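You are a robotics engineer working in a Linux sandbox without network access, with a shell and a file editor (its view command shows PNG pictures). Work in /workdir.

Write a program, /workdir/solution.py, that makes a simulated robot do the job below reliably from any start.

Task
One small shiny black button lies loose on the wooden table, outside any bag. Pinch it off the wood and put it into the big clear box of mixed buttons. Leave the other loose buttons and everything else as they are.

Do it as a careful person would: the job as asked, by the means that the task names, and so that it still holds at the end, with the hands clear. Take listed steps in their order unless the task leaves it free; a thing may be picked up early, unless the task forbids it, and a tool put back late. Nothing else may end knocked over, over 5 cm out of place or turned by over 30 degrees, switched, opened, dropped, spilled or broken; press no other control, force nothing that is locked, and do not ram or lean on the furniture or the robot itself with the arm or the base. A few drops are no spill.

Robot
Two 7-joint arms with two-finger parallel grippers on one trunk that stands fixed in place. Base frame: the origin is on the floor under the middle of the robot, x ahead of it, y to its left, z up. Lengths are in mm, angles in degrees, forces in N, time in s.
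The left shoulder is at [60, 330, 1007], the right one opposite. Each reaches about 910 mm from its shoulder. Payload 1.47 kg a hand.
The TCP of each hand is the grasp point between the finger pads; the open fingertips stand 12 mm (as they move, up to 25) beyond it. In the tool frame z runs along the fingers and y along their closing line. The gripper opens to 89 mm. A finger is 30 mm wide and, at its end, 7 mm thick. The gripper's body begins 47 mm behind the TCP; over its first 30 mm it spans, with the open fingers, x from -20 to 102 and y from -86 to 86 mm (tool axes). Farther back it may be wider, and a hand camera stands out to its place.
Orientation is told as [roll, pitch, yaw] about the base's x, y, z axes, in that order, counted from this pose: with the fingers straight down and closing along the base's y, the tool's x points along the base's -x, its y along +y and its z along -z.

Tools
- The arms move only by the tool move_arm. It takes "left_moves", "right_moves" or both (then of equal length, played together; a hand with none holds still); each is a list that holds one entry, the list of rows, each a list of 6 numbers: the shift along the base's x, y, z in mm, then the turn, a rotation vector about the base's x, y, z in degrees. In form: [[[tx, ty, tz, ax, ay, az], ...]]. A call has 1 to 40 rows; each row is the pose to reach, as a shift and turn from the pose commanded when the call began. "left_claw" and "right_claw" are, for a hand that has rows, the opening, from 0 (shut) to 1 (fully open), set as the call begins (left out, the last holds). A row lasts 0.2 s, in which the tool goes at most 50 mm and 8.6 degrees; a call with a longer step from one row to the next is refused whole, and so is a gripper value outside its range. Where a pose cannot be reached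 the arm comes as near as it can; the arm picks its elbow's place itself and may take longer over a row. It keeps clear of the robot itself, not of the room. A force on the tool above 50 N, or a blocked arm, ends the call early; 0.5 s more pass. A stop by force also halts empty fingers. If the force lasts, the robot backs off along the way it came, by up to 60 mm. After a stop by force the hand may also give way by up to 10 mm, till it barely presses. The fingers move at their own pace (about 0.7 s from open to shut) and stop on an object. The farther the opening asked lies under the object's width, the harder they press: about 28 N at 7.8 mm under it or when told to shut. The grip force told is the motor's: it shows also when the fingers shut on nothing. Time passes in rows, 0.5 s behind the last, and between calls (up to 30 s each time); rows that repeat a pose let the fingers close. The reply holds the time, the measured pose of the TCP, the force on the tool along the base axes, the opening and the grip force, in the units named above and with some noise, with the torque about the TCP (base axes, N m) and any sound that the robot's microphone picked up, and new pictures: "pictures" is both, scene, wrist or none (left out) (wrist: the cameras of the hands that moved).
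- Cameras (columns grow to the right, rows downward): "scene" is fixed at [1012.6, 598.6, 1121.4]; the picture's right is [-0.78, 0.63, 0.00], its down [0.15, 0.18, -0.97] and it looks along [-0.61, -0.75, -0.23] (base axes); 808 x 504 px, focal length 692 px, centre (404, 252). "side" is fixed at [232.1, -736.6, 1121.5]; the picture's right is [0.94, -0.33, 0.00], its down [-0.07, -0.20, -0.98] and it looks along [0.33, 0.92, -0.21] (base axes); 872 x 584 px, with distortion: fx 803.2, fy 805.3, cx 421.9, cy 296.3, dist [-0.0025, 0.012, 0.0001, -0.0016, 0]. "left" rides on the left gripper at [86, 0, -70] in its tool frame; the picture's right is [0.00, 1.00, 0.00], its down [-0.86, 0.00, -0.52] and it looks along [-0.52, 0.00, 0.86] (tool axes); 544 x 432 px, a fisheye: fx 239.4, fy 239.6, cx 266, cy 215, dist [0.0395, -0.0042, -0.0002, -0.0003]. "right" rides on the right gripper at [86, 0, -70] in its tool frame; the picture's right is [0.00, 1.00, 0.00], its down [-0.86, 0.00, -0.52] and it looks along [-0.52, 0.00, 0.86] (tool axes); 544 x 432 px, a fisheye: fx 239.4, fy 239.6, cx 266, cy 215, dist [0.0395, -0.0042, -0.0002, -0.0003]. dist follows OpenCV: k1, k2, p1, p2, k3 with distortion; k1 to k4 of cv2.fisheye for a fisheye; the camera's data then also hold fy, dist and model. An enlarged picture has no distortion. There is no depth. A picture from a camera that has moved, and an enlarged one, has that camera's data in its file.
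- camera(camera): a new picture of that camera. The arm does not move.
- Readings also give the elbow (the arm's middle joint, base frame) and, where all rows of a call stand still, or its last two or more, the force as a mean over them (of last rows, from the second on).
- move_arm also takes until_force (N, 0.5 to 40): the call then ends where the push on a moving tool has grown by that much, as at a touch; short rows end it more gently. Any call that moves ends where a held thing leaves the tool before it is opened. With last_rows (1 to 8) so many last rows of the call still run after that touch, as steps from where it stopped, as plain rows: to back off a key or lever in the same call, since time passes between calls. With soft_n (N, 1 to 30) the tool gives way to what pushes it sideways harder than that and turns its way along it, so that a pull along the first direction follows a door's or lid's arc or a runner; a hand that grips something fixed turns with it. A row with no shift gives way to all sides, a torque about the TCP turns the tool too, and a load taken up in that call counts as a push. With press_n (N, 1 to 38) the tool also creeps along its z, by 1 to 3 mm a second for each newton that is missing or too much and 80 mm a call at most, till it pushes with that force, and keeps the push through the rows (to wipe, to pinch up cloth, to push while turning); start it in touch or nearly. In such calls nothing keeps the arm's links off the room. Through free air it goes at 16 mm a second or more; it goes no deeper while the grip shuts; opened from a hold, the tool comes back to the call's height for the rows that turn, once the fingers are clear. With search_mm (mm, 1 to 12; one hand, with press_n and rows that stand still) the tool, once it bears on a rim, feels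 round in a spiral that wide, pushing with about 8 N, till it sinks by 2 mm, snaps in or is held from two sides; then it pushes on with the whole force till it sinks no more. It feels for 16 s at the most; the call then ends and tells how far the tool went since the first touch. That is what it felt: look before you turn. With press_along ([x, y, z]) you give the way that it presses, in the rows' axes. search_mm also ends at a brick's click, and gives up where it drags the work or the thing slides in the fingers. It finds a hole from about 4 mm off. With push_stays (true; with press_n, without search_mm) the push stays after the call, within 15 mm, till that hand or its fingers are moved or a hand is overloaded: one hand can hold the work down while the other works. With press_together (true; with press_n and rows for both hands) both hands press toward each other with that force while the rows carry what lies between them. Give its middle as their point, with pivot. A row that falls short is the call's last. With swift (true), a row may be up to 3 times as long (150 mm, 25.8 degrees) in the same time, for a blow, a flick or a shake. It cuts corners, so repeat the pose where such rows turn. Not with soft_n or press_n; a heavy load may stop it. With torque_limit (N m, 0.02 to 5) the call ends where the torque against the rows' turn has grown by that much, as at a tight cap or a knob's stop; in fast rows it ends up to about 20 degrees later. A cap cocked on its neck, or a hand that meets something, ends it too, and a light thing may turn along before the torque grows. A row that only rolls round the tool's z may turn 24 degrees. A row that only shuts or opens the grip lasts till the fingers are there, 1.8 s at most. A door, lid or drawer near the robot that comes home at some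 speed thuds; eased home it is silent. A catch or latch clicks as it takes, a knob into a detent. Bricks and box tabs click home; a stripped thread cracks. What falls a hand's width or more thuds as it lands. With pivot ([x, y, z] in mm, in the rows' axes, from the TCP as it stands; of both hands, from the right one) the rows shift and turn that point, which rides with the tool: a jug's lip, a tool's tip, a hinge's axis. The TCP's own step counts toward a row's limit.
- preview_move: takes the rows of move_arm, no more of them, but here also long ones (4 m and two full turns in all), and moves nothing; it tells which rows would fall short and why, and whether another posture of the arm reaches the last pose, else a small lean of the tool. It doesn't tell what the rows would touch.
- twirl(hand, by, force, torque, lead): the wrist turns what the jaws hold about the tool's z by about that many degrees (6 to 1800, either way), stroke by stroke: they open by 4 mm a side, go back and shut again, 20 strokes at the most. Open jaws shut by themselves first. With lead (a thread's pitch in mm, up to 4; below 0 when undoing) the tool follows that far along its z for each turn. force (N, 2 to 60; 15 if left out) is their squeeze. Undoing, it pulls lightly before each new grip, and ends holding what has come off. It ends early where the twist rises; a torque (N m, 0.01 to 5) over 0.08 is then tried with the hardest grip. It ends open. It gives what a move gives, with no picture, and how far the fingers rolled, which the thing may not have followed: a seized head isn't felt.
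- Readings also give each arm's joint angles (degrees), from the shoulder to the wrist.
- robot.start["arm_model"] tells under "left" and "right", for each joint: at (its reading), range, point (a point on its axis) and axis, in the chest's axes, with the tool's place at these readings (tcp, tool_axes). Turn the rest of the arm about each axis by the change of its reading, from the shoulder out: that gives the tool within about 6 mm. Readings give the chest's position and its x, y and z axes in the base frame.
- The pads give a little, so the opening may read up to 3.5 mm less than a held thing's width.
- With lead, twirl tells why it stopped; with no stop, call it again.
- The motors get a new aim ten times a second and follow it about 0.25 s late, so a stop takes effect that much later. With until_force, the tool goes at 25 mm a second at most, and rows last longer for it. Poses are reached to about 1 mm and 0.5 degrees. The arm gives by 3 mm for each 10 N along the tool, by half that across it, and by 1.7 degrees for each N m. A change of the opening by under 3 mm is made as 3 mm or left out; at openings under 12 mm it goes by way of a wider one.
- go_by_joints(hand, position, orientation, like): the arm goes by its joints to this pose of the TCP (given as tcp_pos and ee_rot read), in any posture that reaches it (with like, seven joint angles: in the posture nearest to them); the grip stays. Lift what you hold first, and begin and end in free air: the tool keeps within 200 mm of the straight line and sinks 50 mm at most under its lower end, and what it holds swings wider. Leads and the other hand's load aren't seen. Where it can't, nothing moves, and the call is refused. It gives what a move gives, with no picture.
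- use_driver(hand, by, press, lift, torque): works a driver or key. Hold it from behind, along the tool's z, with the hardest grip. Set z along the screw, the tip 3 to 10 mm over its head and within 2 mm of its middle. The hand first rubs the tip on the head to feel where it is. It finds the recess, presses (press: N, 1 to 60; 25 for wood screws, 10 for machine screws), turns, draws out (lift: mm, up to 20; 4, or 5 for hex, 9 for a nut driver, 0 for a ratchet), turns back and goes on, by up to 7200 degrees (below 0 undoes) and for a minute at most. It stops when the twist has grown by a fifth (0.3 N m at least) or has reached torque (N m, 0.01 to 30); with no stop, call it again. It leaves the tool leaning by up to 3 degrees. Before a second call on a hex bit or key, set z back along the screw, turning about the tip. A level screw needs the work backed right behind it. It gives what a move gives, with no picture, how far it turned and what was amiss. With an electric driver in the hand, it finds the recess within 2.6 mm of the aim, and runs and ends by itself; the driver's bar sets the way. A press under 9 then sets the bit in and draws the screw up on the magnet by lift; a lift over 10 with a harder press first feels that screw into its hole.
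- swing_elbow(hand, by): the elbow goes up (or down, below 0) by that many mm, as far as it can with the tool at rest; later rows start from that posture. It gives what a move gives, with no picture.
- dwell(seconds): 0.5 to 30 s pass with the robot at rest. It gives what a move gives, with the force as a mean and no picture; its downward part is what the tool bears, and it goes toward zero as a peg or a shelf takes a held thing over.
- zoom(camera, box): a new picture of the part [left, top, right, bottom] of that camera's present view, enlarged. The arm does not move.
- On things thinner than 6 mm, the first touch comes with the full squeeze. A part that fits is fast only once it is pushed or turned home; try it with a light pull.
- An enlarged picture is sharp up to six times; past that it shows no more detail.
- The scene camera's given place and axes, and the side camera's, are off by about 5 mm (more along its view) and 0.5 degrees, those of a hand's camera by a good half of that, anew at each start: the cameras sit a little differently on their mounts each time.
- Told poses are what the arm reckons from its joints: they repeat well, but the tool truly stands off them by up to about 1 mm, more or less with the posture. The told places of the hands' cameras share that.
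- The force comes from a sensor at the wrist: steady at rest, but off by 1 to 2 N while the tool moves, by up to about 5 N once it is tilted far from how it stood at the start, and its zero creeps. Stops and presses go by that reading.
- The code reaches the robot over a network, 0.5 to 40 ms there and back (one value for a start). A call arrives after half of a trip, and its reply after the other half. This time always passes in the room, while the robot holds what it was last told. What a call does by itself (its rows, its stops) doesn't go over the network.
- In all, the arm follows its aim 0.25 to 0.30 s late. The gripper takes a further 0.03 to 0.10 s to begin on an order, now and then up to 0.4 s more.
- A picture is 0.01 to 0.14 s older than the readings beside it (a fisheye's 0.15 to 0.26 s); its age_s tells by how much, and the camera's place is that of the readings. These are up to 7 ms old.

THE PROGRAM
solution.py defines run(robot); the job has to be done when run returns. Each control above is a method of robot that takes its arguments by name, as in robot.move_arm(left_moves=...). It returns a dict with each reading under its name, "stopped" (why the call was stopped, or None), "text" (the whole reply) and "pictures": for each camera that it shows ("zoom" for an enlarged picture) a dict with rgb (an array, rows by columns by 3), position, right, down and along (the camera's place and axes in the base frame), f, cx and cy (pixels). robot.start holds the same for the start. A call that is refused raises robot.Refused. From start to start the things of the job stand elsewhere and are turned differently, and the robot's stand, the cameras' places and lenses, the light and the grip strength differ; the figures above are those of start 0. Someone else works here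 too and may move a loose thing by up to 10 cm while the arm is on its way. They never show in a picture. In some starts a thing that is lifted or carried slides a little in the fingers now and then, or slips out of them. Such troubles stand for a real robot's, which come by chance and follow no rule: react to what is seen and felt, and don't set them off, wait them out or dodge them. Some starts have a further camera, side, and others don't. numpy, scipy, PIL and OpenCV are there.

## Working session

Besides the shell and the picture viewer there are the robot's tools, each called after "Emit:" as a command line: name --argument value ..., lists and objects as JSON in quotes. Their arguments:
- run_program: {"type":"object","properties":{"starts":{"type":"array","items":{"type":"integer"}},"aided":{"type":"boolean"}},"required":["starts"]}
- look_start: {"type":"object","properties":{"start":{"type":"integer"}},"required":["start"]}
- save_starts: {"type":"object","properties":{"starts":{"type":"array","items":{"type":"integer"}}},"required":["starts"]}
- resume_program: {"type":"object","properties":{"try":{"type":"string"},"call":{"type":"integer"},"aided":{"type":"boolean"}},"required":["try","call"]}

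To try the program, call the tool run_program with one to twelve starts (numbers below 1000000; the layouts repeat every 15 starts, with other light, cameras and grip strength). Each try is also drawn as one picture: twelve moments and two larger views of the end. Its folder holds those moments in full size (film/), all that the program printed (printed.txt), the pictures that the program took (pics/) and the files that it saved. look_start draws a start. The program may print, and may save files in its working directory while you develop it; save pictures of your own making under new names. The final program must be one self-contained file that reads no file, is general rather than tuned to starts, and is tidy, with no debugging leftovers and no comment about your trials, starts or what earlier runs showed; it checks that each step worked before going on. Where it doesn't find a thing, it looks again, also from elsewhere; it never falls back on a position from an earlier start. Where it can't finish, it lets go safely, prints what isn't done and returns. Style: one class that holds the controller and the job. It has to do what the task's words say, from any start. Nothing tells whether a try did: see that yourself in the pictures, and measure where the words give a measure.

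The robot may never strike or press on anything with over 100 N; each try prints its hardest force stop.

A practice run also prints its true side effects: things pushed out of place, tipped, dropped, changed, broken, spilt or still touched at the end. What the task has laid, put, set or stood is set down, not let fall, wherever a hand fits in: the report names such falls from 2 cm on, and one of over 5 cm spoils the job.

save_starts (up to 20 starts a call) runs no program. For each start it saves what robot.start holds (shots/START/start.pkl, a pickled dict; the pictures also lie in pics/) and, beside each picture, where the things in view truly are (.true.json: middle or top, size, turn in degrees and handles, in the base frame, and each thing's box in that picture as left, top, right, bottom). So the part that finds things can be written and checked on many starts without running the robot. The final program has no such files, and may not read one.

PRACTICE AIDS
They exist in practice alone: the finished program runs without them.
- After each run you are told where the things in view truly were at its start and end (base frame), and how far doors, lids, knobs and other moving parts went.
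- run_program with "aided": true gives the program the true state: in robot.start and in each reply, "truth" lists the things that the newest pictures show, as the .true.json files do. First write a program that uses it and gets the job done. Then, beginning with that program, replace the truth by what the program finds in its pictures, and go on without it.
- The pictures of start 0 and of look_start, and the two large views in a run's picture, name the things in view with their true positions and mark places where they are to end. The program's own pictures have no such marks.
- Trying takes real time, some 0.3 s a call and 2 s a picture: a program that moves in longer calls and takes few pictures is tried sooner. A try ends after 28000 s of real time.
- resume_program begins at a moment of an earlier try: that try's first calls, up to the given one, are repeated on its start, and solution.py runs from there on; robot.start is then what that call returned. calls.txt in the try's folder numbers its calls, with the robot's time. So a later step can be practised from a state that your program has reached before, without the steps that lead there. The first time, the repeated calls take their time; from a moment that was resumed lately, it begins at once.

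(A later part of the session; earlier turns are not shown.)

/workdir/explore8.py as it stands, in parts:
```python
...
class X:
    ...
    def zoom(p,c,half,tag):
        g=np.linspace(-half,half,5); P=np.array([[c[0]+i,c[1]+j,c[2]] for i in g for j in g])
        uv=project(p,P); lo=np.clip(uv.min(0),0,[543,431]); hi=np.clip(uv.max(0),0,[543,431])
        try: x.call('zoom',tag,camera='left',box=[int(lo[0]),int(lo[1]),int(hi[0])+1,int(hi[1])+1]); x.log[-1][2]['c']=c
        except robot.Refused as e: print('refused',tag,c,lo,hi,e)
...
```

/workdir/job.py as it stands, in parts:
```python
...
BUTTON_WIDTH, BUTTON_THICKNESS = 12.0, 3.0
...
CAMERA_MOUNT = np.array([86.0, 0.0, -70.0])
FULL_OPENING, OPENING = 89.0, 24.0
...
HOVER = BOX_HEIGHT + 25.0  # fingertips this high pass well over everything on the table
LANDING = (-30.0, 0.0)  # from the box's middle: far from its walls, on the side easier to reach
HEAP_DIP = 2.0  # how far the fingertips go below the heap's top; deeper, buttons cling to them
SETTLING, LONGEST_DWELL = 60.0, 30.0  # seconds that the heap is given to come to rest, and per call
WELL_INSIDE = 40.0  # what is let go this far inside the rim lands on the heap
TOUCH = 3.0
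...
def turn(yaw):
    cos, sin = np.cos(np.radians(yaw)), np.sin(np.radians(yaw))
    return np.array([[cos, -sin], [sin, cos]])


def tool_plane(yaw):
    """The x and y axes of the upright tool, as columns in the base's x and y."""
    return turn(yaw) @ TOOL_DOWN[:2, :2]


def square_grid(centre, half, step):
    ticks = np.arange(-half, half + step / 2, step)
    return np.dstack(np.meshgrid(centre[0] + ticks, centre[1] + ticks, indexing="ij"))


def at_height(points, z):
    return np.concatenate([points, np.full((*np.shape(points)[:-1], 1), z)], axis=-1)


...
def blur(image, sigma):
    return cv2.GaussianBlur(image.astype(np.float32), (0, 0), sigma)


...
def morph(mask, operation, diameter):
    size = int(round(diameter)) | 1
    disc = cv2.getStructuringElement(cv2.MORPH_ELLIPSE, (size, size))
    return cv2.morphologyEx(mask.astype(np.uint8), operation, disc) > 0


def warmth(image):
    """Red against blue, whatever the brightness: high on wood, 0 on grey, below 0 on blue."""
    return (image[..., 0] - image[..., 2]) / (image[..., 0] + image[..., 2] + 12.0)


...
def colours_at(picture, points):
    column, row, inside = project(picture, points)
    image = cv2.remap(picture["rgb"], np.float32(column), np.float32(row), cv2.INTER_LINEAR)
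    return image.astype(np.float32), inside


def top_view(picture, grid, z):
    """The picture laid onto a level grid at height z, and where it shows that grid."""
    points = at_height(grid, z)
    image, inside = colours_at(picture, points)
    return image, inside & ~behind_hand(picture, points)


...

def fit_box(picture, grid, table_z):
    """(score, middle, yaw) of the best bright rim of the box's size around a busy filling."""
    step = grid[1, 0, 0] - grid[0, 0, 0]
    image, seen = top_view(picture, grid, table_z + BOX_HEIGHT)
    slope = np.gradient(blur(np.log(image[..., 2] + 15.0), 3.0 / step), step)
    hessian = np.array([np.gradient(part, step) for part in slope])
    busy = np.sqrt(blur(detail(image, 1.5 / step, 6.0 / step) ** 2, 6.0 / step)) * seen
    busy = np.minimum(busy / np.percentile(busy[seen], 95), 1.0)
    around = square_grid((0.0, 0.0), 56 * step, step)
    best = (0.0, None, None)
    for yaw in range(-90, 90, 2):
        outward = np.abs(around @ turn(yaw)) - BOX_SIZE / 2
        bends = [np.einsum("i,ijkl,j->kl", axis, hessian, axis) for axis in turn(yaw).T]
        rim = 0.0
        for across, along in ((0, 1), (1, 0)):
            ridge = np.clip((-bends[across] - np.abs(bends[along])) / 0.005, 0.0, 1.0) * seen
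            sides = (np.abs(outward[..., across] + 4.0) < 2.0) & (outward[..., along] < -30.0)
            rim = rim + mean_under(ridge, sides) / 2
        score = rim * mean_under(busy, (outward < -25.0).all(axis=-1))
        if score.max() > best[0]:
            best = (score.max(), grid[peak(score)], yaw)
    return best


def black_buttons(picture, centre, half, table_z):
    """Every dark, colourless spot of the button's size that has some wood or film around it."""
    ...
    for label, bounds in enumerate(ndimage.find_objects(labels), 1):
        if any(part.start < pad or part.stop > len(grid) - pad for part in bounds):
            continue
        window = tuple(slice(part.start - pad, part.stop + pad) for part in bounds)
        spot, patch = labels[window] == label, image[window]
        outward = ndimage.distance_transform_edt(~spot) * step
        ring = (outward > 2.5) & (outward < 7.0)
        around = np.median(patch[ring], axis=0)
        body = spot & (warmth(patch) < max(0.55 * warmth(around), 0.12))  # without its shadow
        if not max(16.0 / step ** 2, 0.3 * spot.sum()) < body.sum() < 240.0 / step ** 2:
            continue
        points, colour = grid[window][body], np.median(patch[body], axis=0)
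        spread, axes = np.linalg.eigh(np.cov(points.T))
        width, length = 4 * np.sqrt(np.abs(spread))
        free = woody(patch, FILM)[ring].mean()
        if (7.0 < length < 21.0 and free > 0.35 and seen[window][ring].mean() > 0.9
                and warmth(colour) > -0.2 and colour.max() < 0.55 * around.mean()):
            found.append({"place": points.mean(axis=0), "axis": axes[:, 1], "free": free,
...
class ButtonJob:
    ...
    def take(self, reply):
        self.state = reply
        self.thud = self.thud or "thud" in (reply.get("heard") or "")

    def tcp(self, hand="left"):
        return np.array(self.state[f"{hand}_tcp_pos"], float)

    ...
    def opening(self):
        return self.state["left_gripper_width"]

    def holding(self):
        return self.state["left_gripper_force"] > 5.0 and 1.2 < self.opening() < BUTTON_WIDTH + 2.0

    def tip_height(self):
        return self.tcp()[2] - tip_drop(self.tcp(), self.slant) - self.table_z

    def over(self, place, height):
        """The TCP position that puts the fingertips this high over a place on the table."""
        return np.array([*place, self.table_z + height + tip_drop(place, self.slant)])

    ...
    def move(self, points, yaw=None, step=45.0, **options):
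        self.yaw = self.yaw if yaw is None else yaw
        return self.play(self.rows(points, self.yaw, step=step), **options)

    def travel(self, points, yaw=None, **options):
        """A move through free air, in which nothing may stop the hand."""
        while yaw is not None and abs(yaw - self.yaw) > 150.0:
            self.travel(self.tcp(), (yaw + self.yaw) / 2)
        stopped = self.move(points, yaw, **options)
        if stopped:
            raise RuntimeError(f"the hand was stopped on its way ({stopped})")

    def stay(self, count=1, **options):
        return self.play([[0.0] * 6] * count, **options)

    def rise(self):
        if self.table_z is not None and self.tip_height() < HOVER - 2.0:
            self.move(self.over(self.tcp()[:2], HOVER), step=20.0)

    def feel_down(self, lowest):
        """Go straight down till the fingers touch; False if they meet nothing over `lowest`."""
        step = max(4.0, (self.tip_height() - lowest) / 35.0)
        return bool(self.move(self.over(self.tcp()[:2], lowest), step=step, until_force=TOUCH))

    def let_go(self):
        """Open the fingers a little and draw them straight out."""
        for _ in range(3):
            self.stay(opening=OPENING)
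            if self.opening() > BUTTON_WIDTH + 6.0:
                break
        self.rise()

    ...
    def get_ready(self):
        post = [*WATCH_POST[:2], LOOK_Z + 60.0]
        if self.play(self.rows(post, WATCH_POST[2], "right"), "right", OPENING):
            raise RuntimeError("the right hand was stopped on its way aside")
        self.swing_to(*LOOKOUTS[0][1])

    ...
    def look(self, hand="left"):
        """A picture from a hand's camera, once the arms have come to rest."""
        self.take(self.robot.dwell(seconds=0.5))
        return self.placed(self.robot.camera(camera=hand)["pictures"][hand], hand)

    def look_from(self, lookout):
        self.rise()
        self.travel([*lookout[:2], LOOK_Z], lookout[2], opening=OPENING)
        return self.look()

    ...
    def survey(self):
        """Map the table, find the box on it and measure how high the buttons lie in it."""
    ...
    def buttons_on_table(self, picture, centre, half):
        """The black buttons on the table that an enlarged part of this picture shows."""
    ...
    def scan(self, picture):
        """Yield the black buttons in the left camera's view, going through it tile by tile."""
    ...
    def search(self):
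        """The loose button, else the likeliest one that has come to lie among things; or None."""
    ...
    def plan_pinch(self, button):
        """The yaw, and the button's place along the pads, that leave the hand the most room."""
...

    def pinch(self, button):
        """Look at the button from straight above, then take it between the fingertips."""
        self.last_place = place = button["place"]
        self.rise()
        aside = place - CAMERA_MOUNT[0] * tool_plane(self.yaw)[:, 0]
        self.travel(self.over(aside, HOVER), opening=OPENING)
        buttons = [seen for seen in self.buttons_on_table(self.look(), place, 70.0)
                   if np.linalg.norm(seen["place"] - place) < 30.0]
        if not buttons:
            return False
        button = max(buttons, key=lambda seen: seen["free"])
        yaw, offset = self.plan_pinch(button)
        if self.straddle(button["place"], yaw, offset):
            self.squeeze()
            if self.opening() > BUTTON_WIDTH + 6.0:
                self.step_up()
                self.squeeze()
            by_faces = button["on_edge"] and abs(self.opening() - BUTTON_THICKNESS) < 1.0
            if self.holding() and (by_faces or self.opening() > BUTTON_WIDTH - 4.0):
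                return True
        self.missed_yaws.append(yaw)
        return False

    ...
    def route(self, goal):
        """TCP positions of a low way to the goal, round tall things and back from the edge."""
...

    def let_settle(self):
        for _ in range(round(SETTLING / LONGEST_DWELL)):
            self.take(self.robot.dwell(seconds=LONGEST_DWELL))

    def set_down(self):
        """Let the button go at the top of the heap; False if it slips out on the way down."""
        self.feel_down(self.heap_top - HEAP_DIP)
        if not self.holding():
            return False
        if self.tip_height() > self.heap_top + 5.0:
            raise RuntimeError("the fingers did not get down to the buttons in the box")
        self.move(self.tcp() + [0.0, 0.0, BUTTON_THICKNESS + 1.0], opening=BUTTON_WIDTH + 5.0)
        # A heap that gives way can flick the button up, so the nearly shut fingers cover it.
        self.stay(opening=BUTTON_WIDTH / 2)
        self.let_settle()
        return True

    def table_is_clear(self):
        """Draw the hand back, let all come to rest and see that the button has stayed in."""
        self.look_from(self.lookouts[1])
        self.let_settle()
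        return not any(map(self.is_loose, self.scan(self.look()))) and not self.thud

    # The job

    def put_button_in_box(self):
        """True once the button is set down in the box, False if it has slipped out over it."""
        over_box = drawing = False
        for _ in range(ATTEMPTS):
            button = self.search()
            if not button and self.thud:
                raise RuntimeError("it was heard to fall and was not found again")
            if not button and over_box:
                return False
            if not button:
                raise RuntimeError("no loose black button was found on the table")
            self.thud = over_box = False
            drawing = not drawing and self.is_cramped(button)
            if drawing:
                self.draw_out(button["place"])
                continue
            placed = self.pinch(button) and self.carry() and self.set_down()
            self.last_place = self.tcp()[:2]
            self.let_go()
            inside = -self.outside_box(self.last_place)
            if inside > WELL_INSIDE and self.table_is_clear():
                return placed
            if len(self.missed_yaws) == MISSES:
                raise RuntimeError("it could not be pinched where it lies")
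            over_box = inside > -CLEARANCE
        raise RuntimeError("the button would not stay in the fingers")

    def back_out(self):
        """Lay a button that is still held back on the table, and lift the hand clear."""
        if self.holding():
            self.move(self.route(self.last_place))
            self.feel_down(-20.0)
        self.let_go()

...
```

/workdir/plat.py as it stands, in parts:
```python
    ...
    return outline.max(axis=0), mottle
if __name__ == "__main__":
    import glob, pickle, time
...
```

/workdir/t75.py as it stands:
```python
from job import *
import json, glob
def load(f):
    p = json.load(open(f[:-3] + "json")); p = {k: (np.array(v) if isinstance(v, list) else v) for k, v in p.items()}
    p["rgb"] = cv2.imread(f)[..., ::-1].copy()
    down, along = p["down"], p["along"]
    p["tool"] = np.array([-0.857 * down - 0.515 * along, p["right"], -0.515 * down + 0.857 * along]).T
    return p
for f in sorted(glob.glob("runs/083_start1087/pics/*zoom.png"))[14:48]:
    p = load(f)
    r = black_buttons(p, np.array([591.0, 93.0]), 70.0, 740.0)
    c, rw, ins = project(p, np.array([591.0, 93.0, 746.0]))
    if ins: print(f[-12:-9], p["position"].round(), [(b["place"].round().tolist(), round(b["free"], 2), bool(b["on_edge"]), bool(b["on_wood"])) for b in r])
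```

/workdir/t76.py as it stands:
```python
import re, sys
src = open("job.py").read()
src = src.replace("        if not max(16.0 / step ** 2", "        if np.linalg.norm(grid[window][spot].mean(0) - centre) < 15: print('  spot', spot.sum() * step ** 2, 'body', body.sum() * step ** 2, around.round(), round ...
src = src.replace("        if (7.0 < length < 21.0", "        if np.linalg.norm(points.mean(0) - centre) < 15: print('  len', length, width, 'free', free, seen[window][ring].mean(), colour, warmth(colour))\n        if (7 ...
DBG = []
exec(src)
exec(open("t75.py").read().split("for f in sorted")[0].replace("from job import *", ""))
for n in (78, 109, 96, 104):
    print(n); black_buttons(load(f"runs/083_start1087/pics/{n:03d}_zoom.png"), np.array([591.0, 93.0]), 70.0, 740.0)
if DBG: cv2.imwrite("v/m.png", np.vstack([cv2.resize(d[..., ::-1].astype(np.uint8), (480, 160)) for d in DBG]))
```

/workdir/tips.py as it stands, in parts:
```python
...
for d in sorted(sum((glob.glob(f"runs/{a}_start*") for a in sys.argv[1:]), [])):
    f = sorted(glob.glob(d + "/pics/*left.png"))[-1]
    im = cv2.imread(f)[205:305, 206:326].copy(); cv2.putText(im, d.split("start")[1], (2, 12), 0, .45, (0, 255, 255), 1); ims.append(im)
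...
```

```bash
cd /workdir && python3 - <<'E'
s = open("job.py").read()
s = s.replace('''        body = spot & (warmth(patch) < max(0.55 * warmth(around), 0.12))  # without its shadow
''', '''        # Its shadow is as warm as the ground; so is the wood's reflection in it, but far darker.
        body = spot & ((warmth(patch) < max(0.55 * warmth(around), 0.12))
                       | (patch[..., 0] < 0.28 * around[0]))
''')
old = s[s.index("    def pinch(self, button):"):s.index("        yaw, offset = self.plan_pinch(button)")]
new = '''    def look_closely(self, place):
        """The button near this place as seen from above it, or from a little aside; or None."""
        self.rise()
        for aside in ([0.0, 0.0], [-30.0, 30.0], [-30.0, -30.0]):
            camera = tool_plane(self.yaw) @ (CAMERA_MOUNT[:2] + aside)
            self.travel(self.over(place - camera, HOVER), opening=OPENING)
            buttons = [seen for seen in self.buttons_on_table(self.look(), place, 70.0)
                       if np.linalg.norm(seen["place"] - place) < 30.0]
            if buttons:
                return max(buttons, key=lambda seen: seen["free"])
        return None

    def pinch(self, place):
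        """Take the button that was seen at this place between the fingertips."""
        self.last_place = place
        button = self.look_closely(place)
        if not button:
            return False
'''
s = s.replace(old, new).replace("placed = self.pinch(button) and", 'placed = self.pinch(button["place"]) and')
open("job.py", "w").write(s)
E
python3 t76.py; ls t*.py | tr '\n' ' '; ls shots | wc -l; ls runs/0[4-7]*/log.pkl | wc -l
```

```text
78
  spot 92.48000000000002 body 78.24000000000001 [165. 134. 101.] 0.23 [41. 32. 24.]
  len 10.579407844587307 9.551598610922605 free 0.9276642738818333 1.0 [38.65219  30.139704 22.202028] 0.22579561
109
  spot 92.96000000000002 body 74.40000000000002 [150. 123.  98.] 0.2 [37. 28. 20.]
  len 10.542879649471097 9.082855139046305 free 0.862144420131291 1.0 [34.62248  25.524559 17.787834] 0.26136568
96
  spot 75.36000000000001 body 46.400000000000006 [166. 137. 107.] 0.21 [53. 42. 31.]
  len 8.22524505403992 7.492817436478584 free 0.983323749281196 1.0 [41.096146 31.709599 24.184769] 0.21882993
104
  spot 68.96000000000001 body 34.080000000000005 [160. 132. 105.] 0.2 [63. 55. 47.]
  len 8.133397802783216 5.862290309742819 free 0.9064155385520895 1.0 [63.839497 60.406708 58.056355] 0.043191347
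t1.py t10.py t11.py t12.py t13.py t14.py t15.py t16.py t17.py t18.py t19.py t2.py t20.py t21.py t22.py t23.py t24.py t25.py t26.py t3.py t30.py t31.py t32.py t33.py t34.py t35.py t36.py t37.py t38.py t39.py t4.py t40.py t41.py t42.py t5.py t50.py t51.py t52.py t53.py t54.py t55.py t56.py t57.py t58.py t59.py t6.py t60.py t61.py t62.py t63.py t64.py t65.py t66.py t7.py t70.py t71.py t72.py t73.py t74.py t75.py t76.py t8.py t9.py tips.py 15
36
```

```bash
cd /workdir && nproc && cat > t77.py <<'E'
import job, job_v13, glob, json, cv2, numpy as np, random, pickle
from multiprocessing import Pool
exec(open("t75.py").read().split("for f in sorted")[0].replace("from job import *", ""))
cv2.setNumThreads(1)
def one(f):
    try: p = load(f)
    except Exception: return None
    h, w = p["rgb"].shape[:2]
    d = p["along"] + p["right"] * (w / 2 - p["cx"]) / p["f"] + p["down"] * (h / 2 - p["cy"]) / p["f"]
    if d[2] > -0.3 or p["position"][2] < 880: return None
    t = (740 - p["position"][2]) / d[2]; c = (p["position"] + t * d)[:2]; half = float(np.clip(0.4 * t * w / p["f"], 50, 130))
    a, b = job_v13.black_buttons(p, c, half, 740.0), job.black_buttons(p, c, half, 740.0)
    out = []
    for kind, X, Y in (("new", b, a), ("lost", a, b)):
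        for x in X:
            m = min(Y, key=lambda y: np.linalg.norm(y["place"] - x["place"]), default=None)
            dist = 99 if m is None else np.linalg.norm(m["place"] - x["place"])
            k = kind if dist > 6 else "shift" if dist > 1.2 and kind == "new" else "edge" if kind == "new" and m["on_edge"] != x["on_edge"] else "same"
            if k == "same" and kind == "lost": continue
            im = job.top_view(p, job.square_grid(x["place"], 22.0, 0.4), 743.0)[0].astype(np.uint8)
            out.append((k, f, x["place"], x["free"], x["on_wood"], x["on_edge"], im if k != "same" else None))
    return out
if __name__ == "__main__":
    fs = glob.glob("runs/0[3-7]*/pics/*zoom.png"); random.seed(1); random.shuffle(fs); print(len(fs))
    R = sum((r for r in Pool().map(one, fs[:3000], 20) if r), [])
    import collections; print(collections.Counter((r[0], bool(r[3] > 0.7)) for r in R)); pickle.dump(R, open("t77.pkl", "wb"))
E
time python3 t77.py
```

```text
2
5210
Counter({('same', True): 526, ('same', False): 157, ('new', False): 121, ('new', True): 52, ('shift', False): 13, ('shift', True): 4, ('edge', True): 3, ('lost', False): 2, ('lost', True): 1, ('edge', False): 1})
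real	2m27.537s
user	3m57.670s
sys	0m36.432s
```

```bash
cd /workdir && rm -f v/m.png && python3 - <<'E'
import pickle, cv2, numpy as np
R = pickle.load(open("t77.pkl", "rb"))
sel = [r for r in R if r[0] == "new" and r[3] > 0.7][:40] + [r for r in R if r[0] == "new" and r[3] <= 0.7][:12] + [r for r in R if r[0] in ("shift", "edge", "lost") and r[3] > 0.7]
ims = []
for r in sel:
    im = r[6][..., ::-1].copy(); cv2.putText(im, f"{r[0]} {r[3]:.1f}{' W' if r[4] else ''}", (2, 12), 0, .4, (0, 255, 255), 1); ims.append(im)
while len(ims) % 12: ims.append(ims[0] * 0)
cv2.imwrite("v/m.png", np.vstack([np.hstack(ims[i:i+12]) for i in range(0, len(ims), 12)]))
E
```

```text
(no output)
```

View /workdir/v/m.png

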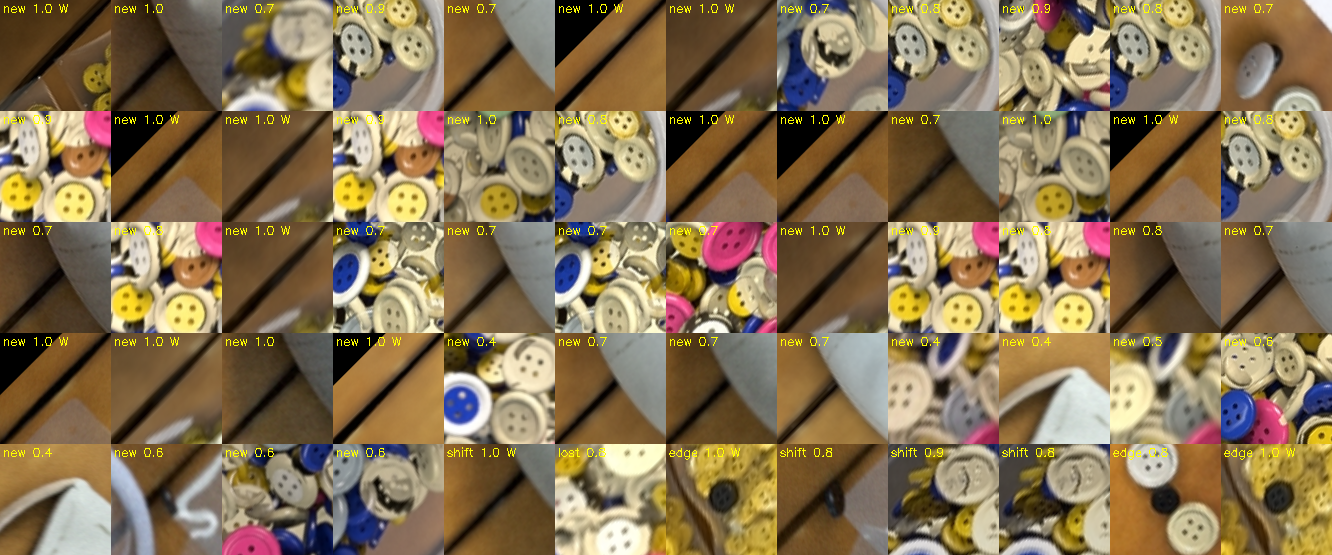

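```bash
cd /workdir && python3 - <<'E'
s = open("job.py").read()
old = s[s.index("        # Its shadow is as warm"):s.index("        if not max(16.0 / step ** 2")]
new = '''        body = spot & (warmth(patch) < max(0.55 * warmth(around), 0.12))  # without its shadow
        # Where it mirrors the wood it is brown, but darker than a shadow and wider than a seam.
        body |= morph(body | (spot & (patch[..., 0] < 0.3 * around[0])), cv2.MORPH_OPEN, 6.0 / step)
'''
open("job.py", "w").write(s.replace(old, new))
E
awk 'length > 100' job.py; python3 t76.py; python3 t77.py; rm -f v/m.png; python3 - <<'E'
import pickle, cv2, numpy as np
R = pickle.load(open("t77.pkl", "rb"))
sel = sorted([r for r in R if r[0] != "same"], key=lambda r: -r[3])[:24]
ims = []
for r in sel:
    im = r[6][..., ::-1].copy(); cv2.putText(im, f"{r[0]} {r[3]:.1f}{' W' if r[4] else ''}", (2, 12), 0, .4, (0, 255, 255), 1); ims.append(im)
while len(ims) % 12: ims.append(ims[0] * 0)
cv2.imwrite("v/m.png", np.vstack([np.hstack(ims[i:i+12]) for i in range(0, len(ims), 12)]))
E
```

```text
78
  spot 92.48000000000002 body 78.24000000000001 [165. 134. 101.] 0.23 [41. 32. 24.]
  len 10.47748418014974 9.583705279623672 free 0.9276642738818333 1.0 [38.91194  30.322235 22.299862] 0.22690438
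109
  spot 92.96000000000002 body 75.36000000000001 [150. 123.  98.] 0.2 [37. 28. 20.]
  len 10.574071552669574 9.144625614195604 free 0.862144420131291 1.0 [34.862537 25.602089 17.867968] 0.26254344
96
  spot 75.36000000000001 body 41.92000000000001 [166. 137. 107.] 0.21 [53. 42. 31.]
  len 7.688914630078624 7.282397616350412 free 0.983323749281196 1.0 [40.159615 31.794044 25.482342] 0.18903792
104
  spot 68.96000000000001 body 31.360000000000007 [160. 132. 105.] 0.2 [63. 55. 47.]
  len 7.942266213634894 5.363531844699765 free 0.9064155385520895 1.0 [64.86212  63.753334 61.993874] 0.020656278
5210
Counter({('same', True): 531, ('same', False): 167, ('new', False): 8, ('shift', False): 5, ('edge', True): 3, ('edge', False): 1})
```

View /workdir/v/m.png

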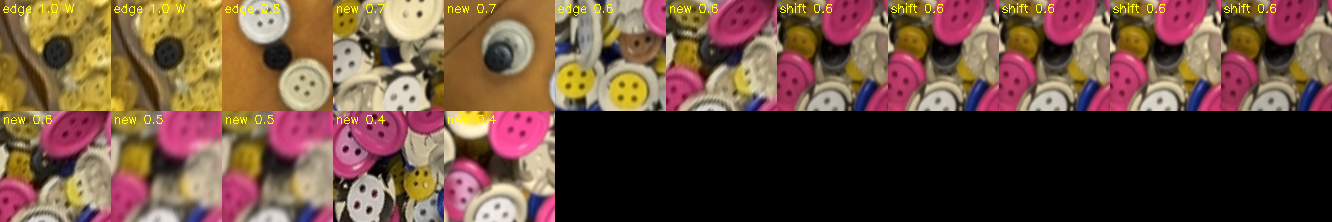

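```bash
cd /workdir && cat > t78.py <<'E'
from job import *
import glob, json, pickle
exec(open("t75.py").read().split("for f in sorted")[0].replace("from job import *", ""))
def change(a, b, centre, z):
    points = at_height(square_grid(centre, 50.0, 1.0), z)
    A, B = (blur(colours_at(p, points)[0], 1.5) for p in (a, b))
    d = np.abs(A / A.mean(axis=(0, 1)) - B / B.mean(axis=(0, 1))).max(axis=-1)
    return d.max()
for d in sorted(glob.glob("runs/081_start*")):
    t0, place, box, pics = pickle.load(open(d + "/w.pkl", "rb"))
    P = [load(f) for f in sorted(glob.glob(d + "/pics/*left.png"))[-20:]]
    print(d[-4:], " ".join(f"{100*change(a, b, place, 795.0):.0f}" for a, b in zip(P, P[1:])))
for d in sorted(glob.glob("runs/074_start*")):
    n, R, box, pics = pickle.load(open(d + "/w.pkl", "rb"))
    P = [load(f) for f in sorted(glob.glob(d + "/pics/*left.png"))[-10:]]
    print(d[-4:], " ".join(f"{100*change(a, b, box[0] + LANDING, 795.0):.0f}" for a, b in zip(P, P[1:])), end=" | ")
E
python3 t78.py
```

```text
1046 9 13 14 13 16 10 10 12 10 11 9 6 18 10 11 12 13 13 12
1049 12 12 10 9 14 5 6 10 11 13 12 20 13 11 11 6 10 10 5
1050 32 14 13 30 13 15 31 46 17 14 13 21 22 127 107 60 11 6 5
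1054 14 13 8 9 11 12 9 14 22 12 41 10 10 11 10 4 10 9 9
1058 17 15 14 7 5 7 10 10 11 10 11 11 10 10 11 9 10 10 11
1061 20 15 15 12 9 10 17 15 17 9 10 11 15 7 8 8 10 10 10
1064 14 15 14 9 11 12 15 13 9 23 21 18 8 13 24 11 42 50 14
1065 10 24 11 9 10 9 8 6 11 7 9 7 8 8 8 6 5 8 6
1024 106 6 6 6 5 5 6 9 8 | 1025 119 14 15 12 10 16 6 9 3 | 1026 10 11 10 7 12 10 9 8 8 | 1027 25 21 78 16 22 17 7 7 7 | 1028 59 6 5 6 5 8 8 5 8 | 1029 6 5 6 7 5 8 6 6 8 | 1030 19 17 17 18 18 17 18 25 16 | 1031 23 17 8 8 10 12 16 10 7 | 1032 9 13 13 7 6 8 4 6 8 | 1033 12 8 5 9 7 6 2 4 5 | 1034 19 53 6 4 7 6 9 6 6 | 1035 40 58 36 16 9 9 15 17 13 | 
```

```bash
cd /workdir && python3 - <<'E'
s = open("job.py").read()
s = s.replace('''SETTLING, LONGEST_DWELL = 60.0, 30.0  # seconds that the heap is given to come to rest, and per call
''', '''SETTLING = 12.0  # seconds for which the heap has to lie still
''')
s = s.replace('''    def let_settle(self):
        for _ in range(round(SETTLING / LONGEST_DWELL)):
            self.take(self.robot.dwell(seconds=LONGEST_DWELL))

''', '')
s = s.replace('''        self.stay(opening=BUTTON_WIDTH / 2)
        self.let_settle()
''', '''        self.stay(opening=BUTTON_WIDTH / 2)
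        self.take(self.robot.dwell(seconds=SETTLING))
''')
old = s[s.index("    def table_is_clear(self):"):s.index("    # The job")]
s = s.replace(old, '''    def table_is_clear(self):
        """Draw the hand back, watch the heap come to rest and see that the button has stayed in."""
        picture = self.look_from(self.lookouts[1])
        for _ in range(5):
            self.take(self.robot.dwell(seconds=SETTLING))
            before, picture = picture, self.look()
            if not has_stirred((before, picture), self.last_place, self.seen_z + self.heap_top):
                break
        return not any(map(self.is_loose, self.scan(picture))) and not self.thud

''')
s = s.replace('''def fit_box(picture''', '''def has_stirred(pair, centre, z):
    """Whether anything near this place has moved between two pictures from the same pose."""
    points = at_height(square_grid(centre, 50.0, 1.0), z)
    a, b = (blur(colours_at(picture, points)[0], 1.5) for picture in pair)
    return np.abs(a / a.mean(axis=(0, 1)) - b / b.mean(axis=(0, 1))).max() > 0.35


def fit_box(picture''')
open("job.py", "w").write(s)
E
awk 'length > 100' job.py; cat > exp24.py <<'E'


class W(ButtonJob):
    def carry(self):
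        global LANDING
        LANDING = turn(self.box[1]) @ (-59, -8) - 30.0 * tool_plane(self.yaw)[:, 0]
        r = ButtonJob.carry(self); print("carry", r, end="; "); return r
    def squeeze(self):
        ButtonJob.squeeze(self); print("squeeze", self.opening(), f"h={self.tip_height():.1f}", [(t["centre"], t["tilt"]) for t in self.state["truth"] if t["name"] == "small button"][:1], end="; ")
    def straddle(self, *a):
        r = ButtonJob.straddle(self, *a); print("straddle", r, a[1:], end="; "); return r
def run(robot):
    j = W(robot); j.run(); j.move([300.0, 620.0, 1150.0], 150.0)
E
cat job.py exp24.py > solution.py
```

```text
(no output)
```

Emit:
run_program --starts '[1087]' --aided true

```text
start 1087: the program ran to its end; ended at 87 s after 52 calls; force stops 0; side effects: none; picture: runs/084_start1087/film.png
truly, at the start (base frame, mm): small button middle [407.0, 207.0, 741.0], turned -171.0 degrees; button box middle [722.0, -70.0, 779.0], turned -44.0 degrees; baseball cap middle [577.0, 317.0, 768.0]; zip bag middle [581.0, 124.0, 740.0]; large button middle [625.0, 71.0, 742.0], turned 12.0 degrees; large button middle [608.0, 44.0, 742.0], turned 52.0 degrees
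truly, at the end (base frame, mm): small button middle [690.0, -25.0, 780.0], turned -161.0 degrees; button box middle [722.0, -70.0, 779.0], turned -44.0 degrees
straddle True (np.int64(45), 0); squeeze 12.0 h=0.4 [([407.0, 207.0, 741.0], 0)]; carry True; Done: the black button is set down in the box.
```

```bash
cd /workdir && cat > exp25.py <<'E'


class W(ButtonJob):
    lift = 0.0
    def squeeze(self):
        if self.lift and self.n:
            self.stay(press_n=TOUCH / 2, press_along=[0.0, 0.0, -1.0])
            self.move(self.tcp() + [0.0, 0.0, self.lift]); self.stay(4, opening=0.0)
        else: ButtonJob.squeeze(self)
        self.note += f" w{self.opening():.1f}/h{self.tip_height():.1f}"
    def thing(self, name, near):
        c = [np.array(t["centre"]) for t in self.state["truth"] if t["name"] == name]
        return min(c, key=lambda p: np.linalg.norm(p[:2] - near), default=np.zeros(3))
def run(robot):
    rng = np.random.default_rng(); j = W(robot); j.note = ""; j.n = 0; j.lift = VARIANTS[rng.integers(len(VARIANTS))]
    j.get_ready(); j.survey()
    bag = j.thing("zip bag", j.box[0] + (-141, 195))
    try:
        for j.n in range(4):
            for _ in range(4):
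                b = j.search()
                if not b: raise RuntimeError("lost")
                if j.pinch(b["place"]): break
                j.note += " miss"; j.last_place = j.tcp()[:2]; j.let_go()
            else: raise RuntimeError("unpinched")
            j.missed_yaws = []
            j.move(j.tcp() + [0, 0, 25.0]); j.stay()
            j.note += f" bag{(j.thing('zip bag', bag[:2]) - bag).astype(int).tolist()} |"
            if j.n == 3: break
            spot = bag[:2] + turn(-44) @ [rng.uniform(-5, 42), rng.uniform(-24, 10)]
            if j.holding():
                j.move(j.route(spot)); j.feel_down(1.0)
            j.last_place = j.tcp()[:2]; j.let_go()
        j.back_out()
    except RuntimeError as e: j.note += " " + str(e); j.back_out()
    print(j.lift, j.note)
    j.move([300.0, 620.0, 1150.0], 150.0)
VARIANTS = [0.0, 1.0]
E
cat job.py exp25.py > solution.py
```

```text
(no output)
```

Emit:
run_program --starts '[1096,1098,1099,1102,1104,1106,1109,1110]' --aided true

```text
start 1096: the program ran to its end; ended at 173 s after 133 calls; force stops 0; side effects: none; picture: runs/085_start1096/film.png
truly, at the start (base frame, mm): small button middle [395.0, 206.0, 741.0], turned 1.0 degrees; button box middle [652.0, -70.0, 779.0], turned -44.0 degrees; large button middle [538.0, 44.0, 742.0], turned 52.0 degrees; large button middle [554.0, 71.0, 742.0], turned 12.0 degrees; baseball cap middle [507.0, 317.0, 768.0]; large button middle [581.0, 87.0, 742.0], turned -28.0 degrees; zip bag middle [511.0, 124.0, 740.0]; small button middle [621.0, 109.0, 741.0], turned 79.0 degrees; large button middle [708.0, 40.0, 742.0], turned 110.0 degrees; zip bag middle [649.0, 133.0, 741.0]
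truly, at the end (base frame, mm): small button middle [557.0, 95.0, 741.0], turned -11.0 degrees; button box middle [652.0, -70.0, 779.0], turned -44.0 degrees
0.0  w12.0/h0.3 bag[0, 0, 0] | w0.0/h1.8 miss w11.5/h0.8 bag[3, 8, 1] | w11.5/h0.7 bag[7, 3, 2] | w1.7/h2.0 miss w12.0/h0.2 bag[-5, 2, 2] |

start 1098: the program ran to its end; ended at 112 s after 93 calls; force stops 0; side effects: none; picture: runs/085_start1098/film.png
truly, at the start (base frame, mm): small button middle [439.0, 176.0, 741.0], turned 110.0 degrees; button box middle [687.0, -35.0, 779.0], turned -44.0 degrees; baseball cap middle [542.0, 352.0, 768.0]; zip bag middle [546.0, 160.0, 740.0]; large button middle [590.0, 107.0, 742.0], turned 12.0 degrees; large button middle [573.0, 79.0, 742.0], turned 52.0 degrees; large button middle [616.0, 122.0, 742.0], turned -28.0 degrees; small button middle [656.0, 144.0, 741.0], turned 79.0 degrees; zip bag middle [685.0, 169.0, 741.0]; zip bag middle [716.0, 244.0, 741.0]; zip bag middle [716.0, 227.0, 740.0]; zip bag middle [741.0, 159.0, 743.0]; large button middle [743.0, 75.0, 742.0], turned 110.0 degrees
truly, at the end (base frame, mm): small button middle [559.0, 159.0, 742.0], turned 98.0 degrees; button box middle [687.0, -35.0, 779.0], turned -44.0 degrees
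0.0  w12.1/h0.0 bag[0, 0, 0] | w2.4/h0.7 miss miss miss miss unpinched

start 1099: the program ran to its end; ended at 135 s after 138 calls; force stops 0; side effects: none; picture: runs/085_start1099/film.png
truly, at the start (base frame, mm): button box middle [722.0, -70.0, 779.0], turned -44.0 degrees; baseball cap middle [577.0, 317.0, 768.0]; zip bag middle [581.0, 124.0, 740.0]
truly, at the end (base frame, mm): button box middle [722.0, -70.0, 779.0], turned -44.0 degrees
1.0  w12.0/h-0.1 bag[0, 0, 0] | w0.0/h1.9 miss w0.0/h2.0 miss w0.0/h2.0 miss miss unpinched

start 1102: the program ran to its end; ended at 213 s after 215 calls; force stops 0; side effects: none; picture: runs/085_start1102/film.png
truly, at the start (base frame, mm): small button middle [407.0, 207.0, 741.0], turned -171.0 degrees; button box middle [722.0, -70.0, 779.0], turned -44.0 degrees; baseball cap middle [577.0, 317.0, 768.0]; large button middle [608.0, 44.0, 742.0], turned 52.0 degrees
truly, at the end (base frame, mm): small button middle [569.0, 129.0, 744.0], turned -118.0 degrees; button box middle [722.0, -70.0, 779.0], turned -44.0 degrees
0.0  w12.0/h0.2 bag[0, 0, 0] | w7.6/h0.7 miss w0.0/h2.0 miss w12.0/h0.1 bag[-8, 5, 3] | w2.8/h0.9 miss miss w11.6/h1.2 bag[-12, 9, 3] | w12.0/h1.1 bag[-14, 10, 3] |

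start 1104: the program ran to its end; ended at 179 s after 161 calls; force stops 0; side effects: none; picture: runs/085_start1104/film.png
truly, at the start (base frame, mm): small button middle [421.0, 159.0, 741.0], turned 60.0 degrees; button box middle [722.0, -70.0, 779.0], turned -44.0 degrees; baseball cap middle [577.0, 317.0, 768.0]; zip bag middle [581.0, 124.0, 740.0]; large button middle [625.0, 71.0, 742.0], turned 12.0 degrees; large button middle [608.0, 44.0, 742.0], turned 52.0 degrees; large button middle [652.0, 87.0, 742.0], turned -28.0 degrees; small button middle [692.0, 109.0, 741.0], turned 79.0 degrees; zip bag middle [720.0, 133.0, 741.0]; zip bag middle [752.0, 209.0, 741.0]; zip bag middle [752.0, 191.0, 740.0]
truly, at the end (base frame, mm): small button middle [597.0, 123.0, 746.0], turned 10.0 degrees; button box middle [722.0, -70.0, 779.0], turned -44.0 degrees
1.0  w12.0/h0.1 bag[0, 0, 0] | w0.0/h1.7 miss w0.0/h1.6 miss w2.9/h1.5 miss w2.9/h1.1 bag[-3, 2, 0] | w2.9/h3.8 bag[-9, 15, 0] | w2.9/h1.1 bag[-7, 8, 0] |

start 1106: the program ran to its end; ended at 175 s after 160 calls; force stops 0; side effects: none; picture: runs/085_start1106/film.png
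truly, at the start (base frame, mm): small button middle [455.0, 189.0, 741.0], turned 50.0 degrees; button box middle [722.0, -71.0, 779.0], turned -44.0 degrees; baseball cap middle [578.0, 316.0, 768.0]; large button middle [608.0, 43.0, 742.0], turned 52.0 degrees; large button middle [625.0, 71.0, 742.0], turned 12.0 degrees; zip bag middle [581.0, 124.0, 740.0]; large button middle [652.0, 87.0, 742.0], turned -28.0 degrees; small button middle [692.0, 108.0, 741.0], turned 79.0 degrees; zip bag middle [752.0, 209.0, 741.0]
truly, at the end (base frame, mm): small button middle [591.0, 98.0, 741.0], turned 75.0 degrees; button box middle [722.0, -71.0, 779.0], turned -44.0 degrees
0.0  w12.0/h0.3 bag[0, 0, 0] | w12.0/h0.3 bag[0, 0, 0] | w2.9/h0.5 miss w2.9/h0.4 miss w12.0/h0.9 bag[-12, 11, 3] | w12.0/h0.5 bag[-19, 15, 3] |

start 1109: the program ran to its end; ended at 259 s after 274 calls; force stops 0; side effects: none; picture: runs/085_start1109/film.png
truly, at the start (base frame, mm): small button middle [421.0, 186.0, 741.0], turned -65.0 degrees; button box middle [722.0, -70.0, 779.0], turned -44.0 degrees; baseball cap middle [577.0, 317.0, 768.0]; large button middle [608.0, 44.0, 742.0], turned 52.0 degrees; large button middle [625.0, 71.0, 742.0], turned 12.0 degrees; zip bag middle [581.0, 124.0, 740.0]; large button middle [652.0, 87.0, 742.0], turned -28.0 degrees; small button middle [692.0, 109.0, 741.0], turned 79.0 degrees
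truly, at the end (base frame, mm): small button middle [607.0, 91.0, 741.0], turned 132.0 degrees; button box middle [722.0, -70.0, 779.0], turned -44.0 degrees
1.0  w12.0/h-0.1 bag[0, 0, 0] | w2.4/h1.1 miss w0.0/h1.8 miss w0.0/h1.6 miss w2.8/h1.3 bag[9, -9, 16] | w4.8/h5.0 miss w2.8/h1.8 miss w12.0/h1.4 bag[-6, 15, 3] | w12.0/h0.4 bag[-7, 16, 3] |

start 1110: the program ran to its end; ended at 170 s after 160 calls; force stops 0; side effects: none; picture: runs/085_start1110/film.png
truly, at the start (base frame, mm): small button middle [443.0, 164.0, 741.0], turned 13.0 degrees; button box middle [652.0, -70.0, 779.0], turned -44.0 degrees; baseball cap middle [507.0, 317.0, 768.0]; zip bag middle [511.0, 124.0, 740.0]; large button middle [554.0, 71.0, 742.0], turned 12.0 degrees; large button middle [538.0, 44.0, 742.0], turned 52.0 degrees; large button middle [581.0, 87.0, 742.0], turned -28.0 degrees; small button middle [621.0, 109.0, 741.0], turned 79.0 degrees; zip bag middle [649.0, 133.0, 741.0]; zip bag middle [681.0, 209.0, 741.0]; zip bag middle [681.0, 191.0, 740.0]; zip bag middle [713.0, 235.0, 742.0]; zip bag middle [705.0, 124.0, 743.0]
truly, at the end (base frame, mm): small button middle [542.0, 66.0, 741.0], turned -88.0 degrees; button box middle [652.0, -70.0, 779.0], turned -44.0 degrees
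1.0  w12.0/h0.2 bag[0, 0, 0] | w12.0/h0.4 bag[0, 0, 0] | w0.0/h1.7 miss w0.0/h3.5 miss w0.0/h3.7 miss w0.0/h4.6 miss unpinched
```

```bash
cd /workdir && python3 - <<'E'
s = open("exp25.py").read()
a, b = s.index("    def squeeze(self):"), s.index("    def thing(")
s = s[:a] + '''    def squeeze(self):
        if self.n and self.lift > 5:
            shift = LAST[0][1] * tool_plane(self.yaw)[:, 1]
            self.move(self.tcp() + [*shift, 6.0])
            self.stay(4, opening=self.lift); self.note += f" o{self.opening():.0f}"
            self.feel_down(-5.0); self.note += f",{self.tip_height():.1f}"
        ButtonJob.squeeze(self)
        self.note += f" w{self.opening():.1f}"
''' + s[b:]
s = s.replace("VARIANTS = [0.0, 1.0]", '''VARIANTS = [14.5]
LAST = [None]; _bj = between_jaws
def between_jaws(*a):
    r = _bj(*a); LAST[0] = r[0]; return r''')
open("exp26.py", "w").write(s)
E
cat job.py exp26.py > solution.py; cp job.py job_v14a.py
```

```text
(no output)
```

Emit:
run_program --starts '[1114,1113,1117,1119,1121,1124,1125,1129]' --aided true

```text
start 1114: the program ran to its end; ended at 123 s after 135 calls; force stops 0; side effects: none; picture: runs/086_start1114/film.png
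truly, at the start (base frame, mm): button box middle [722.0, -71.0, 779.0], turned -44.0 degrees; baseball cap middle [578.0, 316.0, 768.0]; zip bag middle [581.0, 124.0, 740.0]
truly, at the end (base frame, mm): small button middle [587.0, 119.0, 742.0], turned -49.0 degrees; button box middle [722.0, -71.0, 779.0], turned -44.0 degrees
14.5  w12.0 bag[0, 0, 0] | miss miss miss miss unpinched

start 1113: the program ran to its end; ended at 146 s after 135 calls; force stops 0; side effects: none; picture: runs/086_start1113/film.png
truly, at the start (base frame, mm): small button middle [439.0, 176.0, 741.0], turned 110.0 degrees; button box middle [687.0, -35.0, 779.0], turned -44.0 degrees; baseball cap middle [542.0, 352.0, 768.0]; zip bag middle [546.0, 159.0, 740.0]; large button middle [573.0, 79.0, 742.0], turned 52.0 degrees; large button middle [590.0, 106.0, 742.0], turned 12.0 degrees
truly, at the end (base frame, mm): small button middle [539.0, 142.0, 742.0], turned -141.0 degrees; button box middle [687.0, -35.0, 779.0], turned -44.0 degrees
14.5  w12.1 bag[0, 0, 0] | o15,0.1 w12.1 bag[0, 0, 0] | o14,0.2 w12.1 bag[0, 0, 0] | o15,1.4 w2.9 miss o15,1.1 w2.9 bag[0, 2, 14] |

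start 1117: the program ran to its end; ended at 170 s after 205 calls; force stops 0; side effects: none; picture: runs/086_start1117/film.png
truly, at the start (base frame, mm): small button middle [407.0, 207.0, 741.0], turned -171.0 degrees; button box middle [722.0, -70.0, 779.0], turned -44.0 degrees; baseball cap middle [577.0, 317.0, 768.0]; zip bag middle [581.0, 124.0, 740.0]; large button middle [608.0, 44.0, 742.0], turned 52.0 degrees; large button middle [625.0, 71.0, 742.0], turned 12.0 degrees; large button middle [652.0, 87.0, 742.0], turned -28.0 degrees
truly, at the end (base frame, mm): small button middle [614.0, 103.0, 741.0], turned 163.0 degrees; button box middle [722.0, -70.0, 779.0], turned -44.0 degrees
14.5  w12.0 bag[0, 0, 0] | o14,1.3 w0.0 miss o15,1.1 w12.0 bag[4, 6, 1] | o14,0.9 w0.0 miss lost

start 1119: the program ran to its end; ended at 143 s after 128 calls; force stops 0; side effects: none; picture: runs/086_start1119/film.png
truly, at the start (base frame, mm): small button middle [421.0, 159.0, 741.0], turned 60.0 degrees; button box middle [722.0, -70.0, 779.0], turned -44.0 degrees; baseball cap middle [577.0, 317.0, 768.0]; zip bag middle [581.0, 124.0, 740.0]; large button middle [625.0, 71.0, 742.0], turned 12.0 degrees; large button middle [608.0, 44.0, 742.0], turned 52.0 degrees; large button middle [652.0, 87.0, 742.0], turned -28.0 degrees; small button middle [692.0, 109.0, 741.0], turned 79.0 degrees; zip bag middle [720.0, 133.0, 741.0]
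truly, at the end (base frame, mm): small button middle [582.0, 108.0, 742.0], turned 94.0 degrees; button box middle [722.0, -70.0, 779.0], turned -44.0 degrees
14.5  w12.0 bag[0, 0, 0] | miss o14,0.0 w11.5 bag[0, 0, 0] | miss miss miss miss unpinched

start 1121: the program ran to its end; ended at 150 s after 182 calls; force stops 0; side effects: button black is still touched; picture: runs/086_start1121/film.png
truly, at the start (base frame, mm): small button middle [455.0, 189.0, 741.0], turned 50.0 degrees; button box middle [722.0, -70.0, 779.0], turned -44.0 degrees; baseball cap middle [577.0, 317.0, 768.0]; zip bag middle [581.0, 124.0, 740.0]; large button middle [608.0, 44.0, 742.0], turned 52.0 degrees; large button middle [625.0, 71.0, 742.0], turned 12.0 degrees
truly, at the end (base frame, mm): small button middle [302.0, 640.0, 1127.0], turned 162.0 degrees; button box middle [722.0, -70.0, 779.0], turned -44.0 degrees
14.5  w12.0 bag[0, 0, 0] | o14,-0.2 w12.0 bag[-2, 2, 0] | o14,1.3 w0.0 miss lost

start 1124: the program ran to its end; ended at 274 s after 256 calls; force stops 0; side effects: none; picture: runs/086_start1124/film.png
truly, at the start (base frame, mm): small button middle [421.0, 186.0, 741.0], turned -65.0 degrees; button box middle [722.0, -70.0, 779.0], turned -44.0 degrees; baseball cap middle [577.0, 317.0, 768.0]
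truly, at the end (base frame, mm): small button middle [609.0, 77.0, 746.0], turned 135.0 degrees; button box middle [722.0, -70.0, 779.0], turned -44.0 degrees
14.5  w12.2 bag[0, 0, 0] | o14,0.9 w0.0 miss o15,1.0 w12.2 bag[0, 5, 1] | o14,0.9 w0.0 miss o15,0.9 w12.2 bag[7, -3, 1] | o14,1.1 w0.0 miss o15,3.7 w0.0 miss o15,3.7 w0.0 miss o15,1.0 w0.0 miss unpinched

start 1125: the program ran to its end; ended at 131 s after 187 calls; force stops 0; side effects: none; picture: runs/086_start1125/film.png
truly, at the start (base frame, mm): small button middle [443.0, 164.0, 741.0], turned 13.0 degrees; button box middle [652.0, -70.0, 779.0], turned -44.0 degrees; baseball cap middle [507.0, 317.0, 768.0]; zip bag middle [511.0, 124.0, 740.0]; large button middle [538.0, 44.0, 742.0], turned 52.0 degrees; large button middle [554.0, 71.0, 742.0], turned 12.0 degrees
truly, at the end (base frame, mm): button box middle [652.0, -70.0, 779.0], turned -44.0 degrees
14.5  w0.0 miss w11.9 bag[0, 0, 0] | o14,1.3 w0.0 miss lost

start 1129: the program ran to its end; ended at 203 s after 200 calls; force stops 0; side effects: none; picture: runs/086_start1129/film.png
truly, at the start (base frame, mm): small button middle [474.0, 209.0, 741.0], turned -42.0 degrees; button box middle [722.0, -70.0, 779.0], turned -44.0 degrees; baseball cap middle [577.0, 317.0, 768.0]
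truly, at the end (base frame, mm): small button middle [590.0, 145.0, 742.0], turned 173.0 degrees; button box middle [722.0, -70.0, 779.0], turned -44.0 degrees
14.5  w12.2 bag[0, 0, 0] | o14,0.8 w12.5 bag[-1, 0, 1] | o15,1.0 w2.3 miss o15,0.1 w12.2 bag[3, 5, 2] | o14,0.9 w2.7 miss o15,1.1 w2.7 bag[7, 0, 16] |
```

```bash
cd /workdir && rm -f v/m.png && python3 - <<'E'
import cv2, numpy as np, glob, json
ims = []
for d in ("086_start1114", "086_start1119", "085_start1098"):
    fs = [f for f in sorted(glob.glob(f"runs/{d}/pics/*zoom.png")) if json.load(open(f[:-3] + "json"))["position"][2] < 960]
    low = [f for f in fs if json.load(open(f[:-3] + "json"))["position"][2] < 860]
    print(d, [(f[-12:-9], round(json.load(open(f[:-3] + "json"))["position"][2])) for f in fs][-14:])
    for f in (low[-4:] + [fs[0]] * 4)[:4]:
        im = cv2.resize(cv2.imread(f), (280, 280), interpolation=cv2.INTER_AREA); cv2.putText(im, d[-4:] + " " + f[-12:-9], (2, 16), 0, .6, (0, 255, 255), 2); ims.append(im)
cv2.imwrite("v/m.png", np.vstack([np.hstack(ims[i:i+4]) for i in (0, 4, 8)]))
E
```

```text
086_start1114 [('104', 938), ('105', 938), ('114', 938), ('120', 836), ('125', 938), ('126', 938), ('127', 938), ('128', 938), ('129', 938), ('130', 938), ('131', 938), ('133', 938), ('142', 939), ('148', 836)]
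086_start1119 [('062', 836), ('067', 836), ('084', 939), ('088', 938), ('095', 837), ('100', 938), ('105', 940), ('111', 837), ('116', 938), ('121', 940), ('127', 836), ('132', 939), ('137', 939), ('143', 837)]
085_start1098 [('023', 836), ('036', 938), ('040', 938), ('047', 837), ('055', 938), ('059', 939), ('066', 837), ('071', 939), ('076', 939), ('082', 836), ('087', 837), ('093', 938), ('097', 939), ('104', 837)]
```

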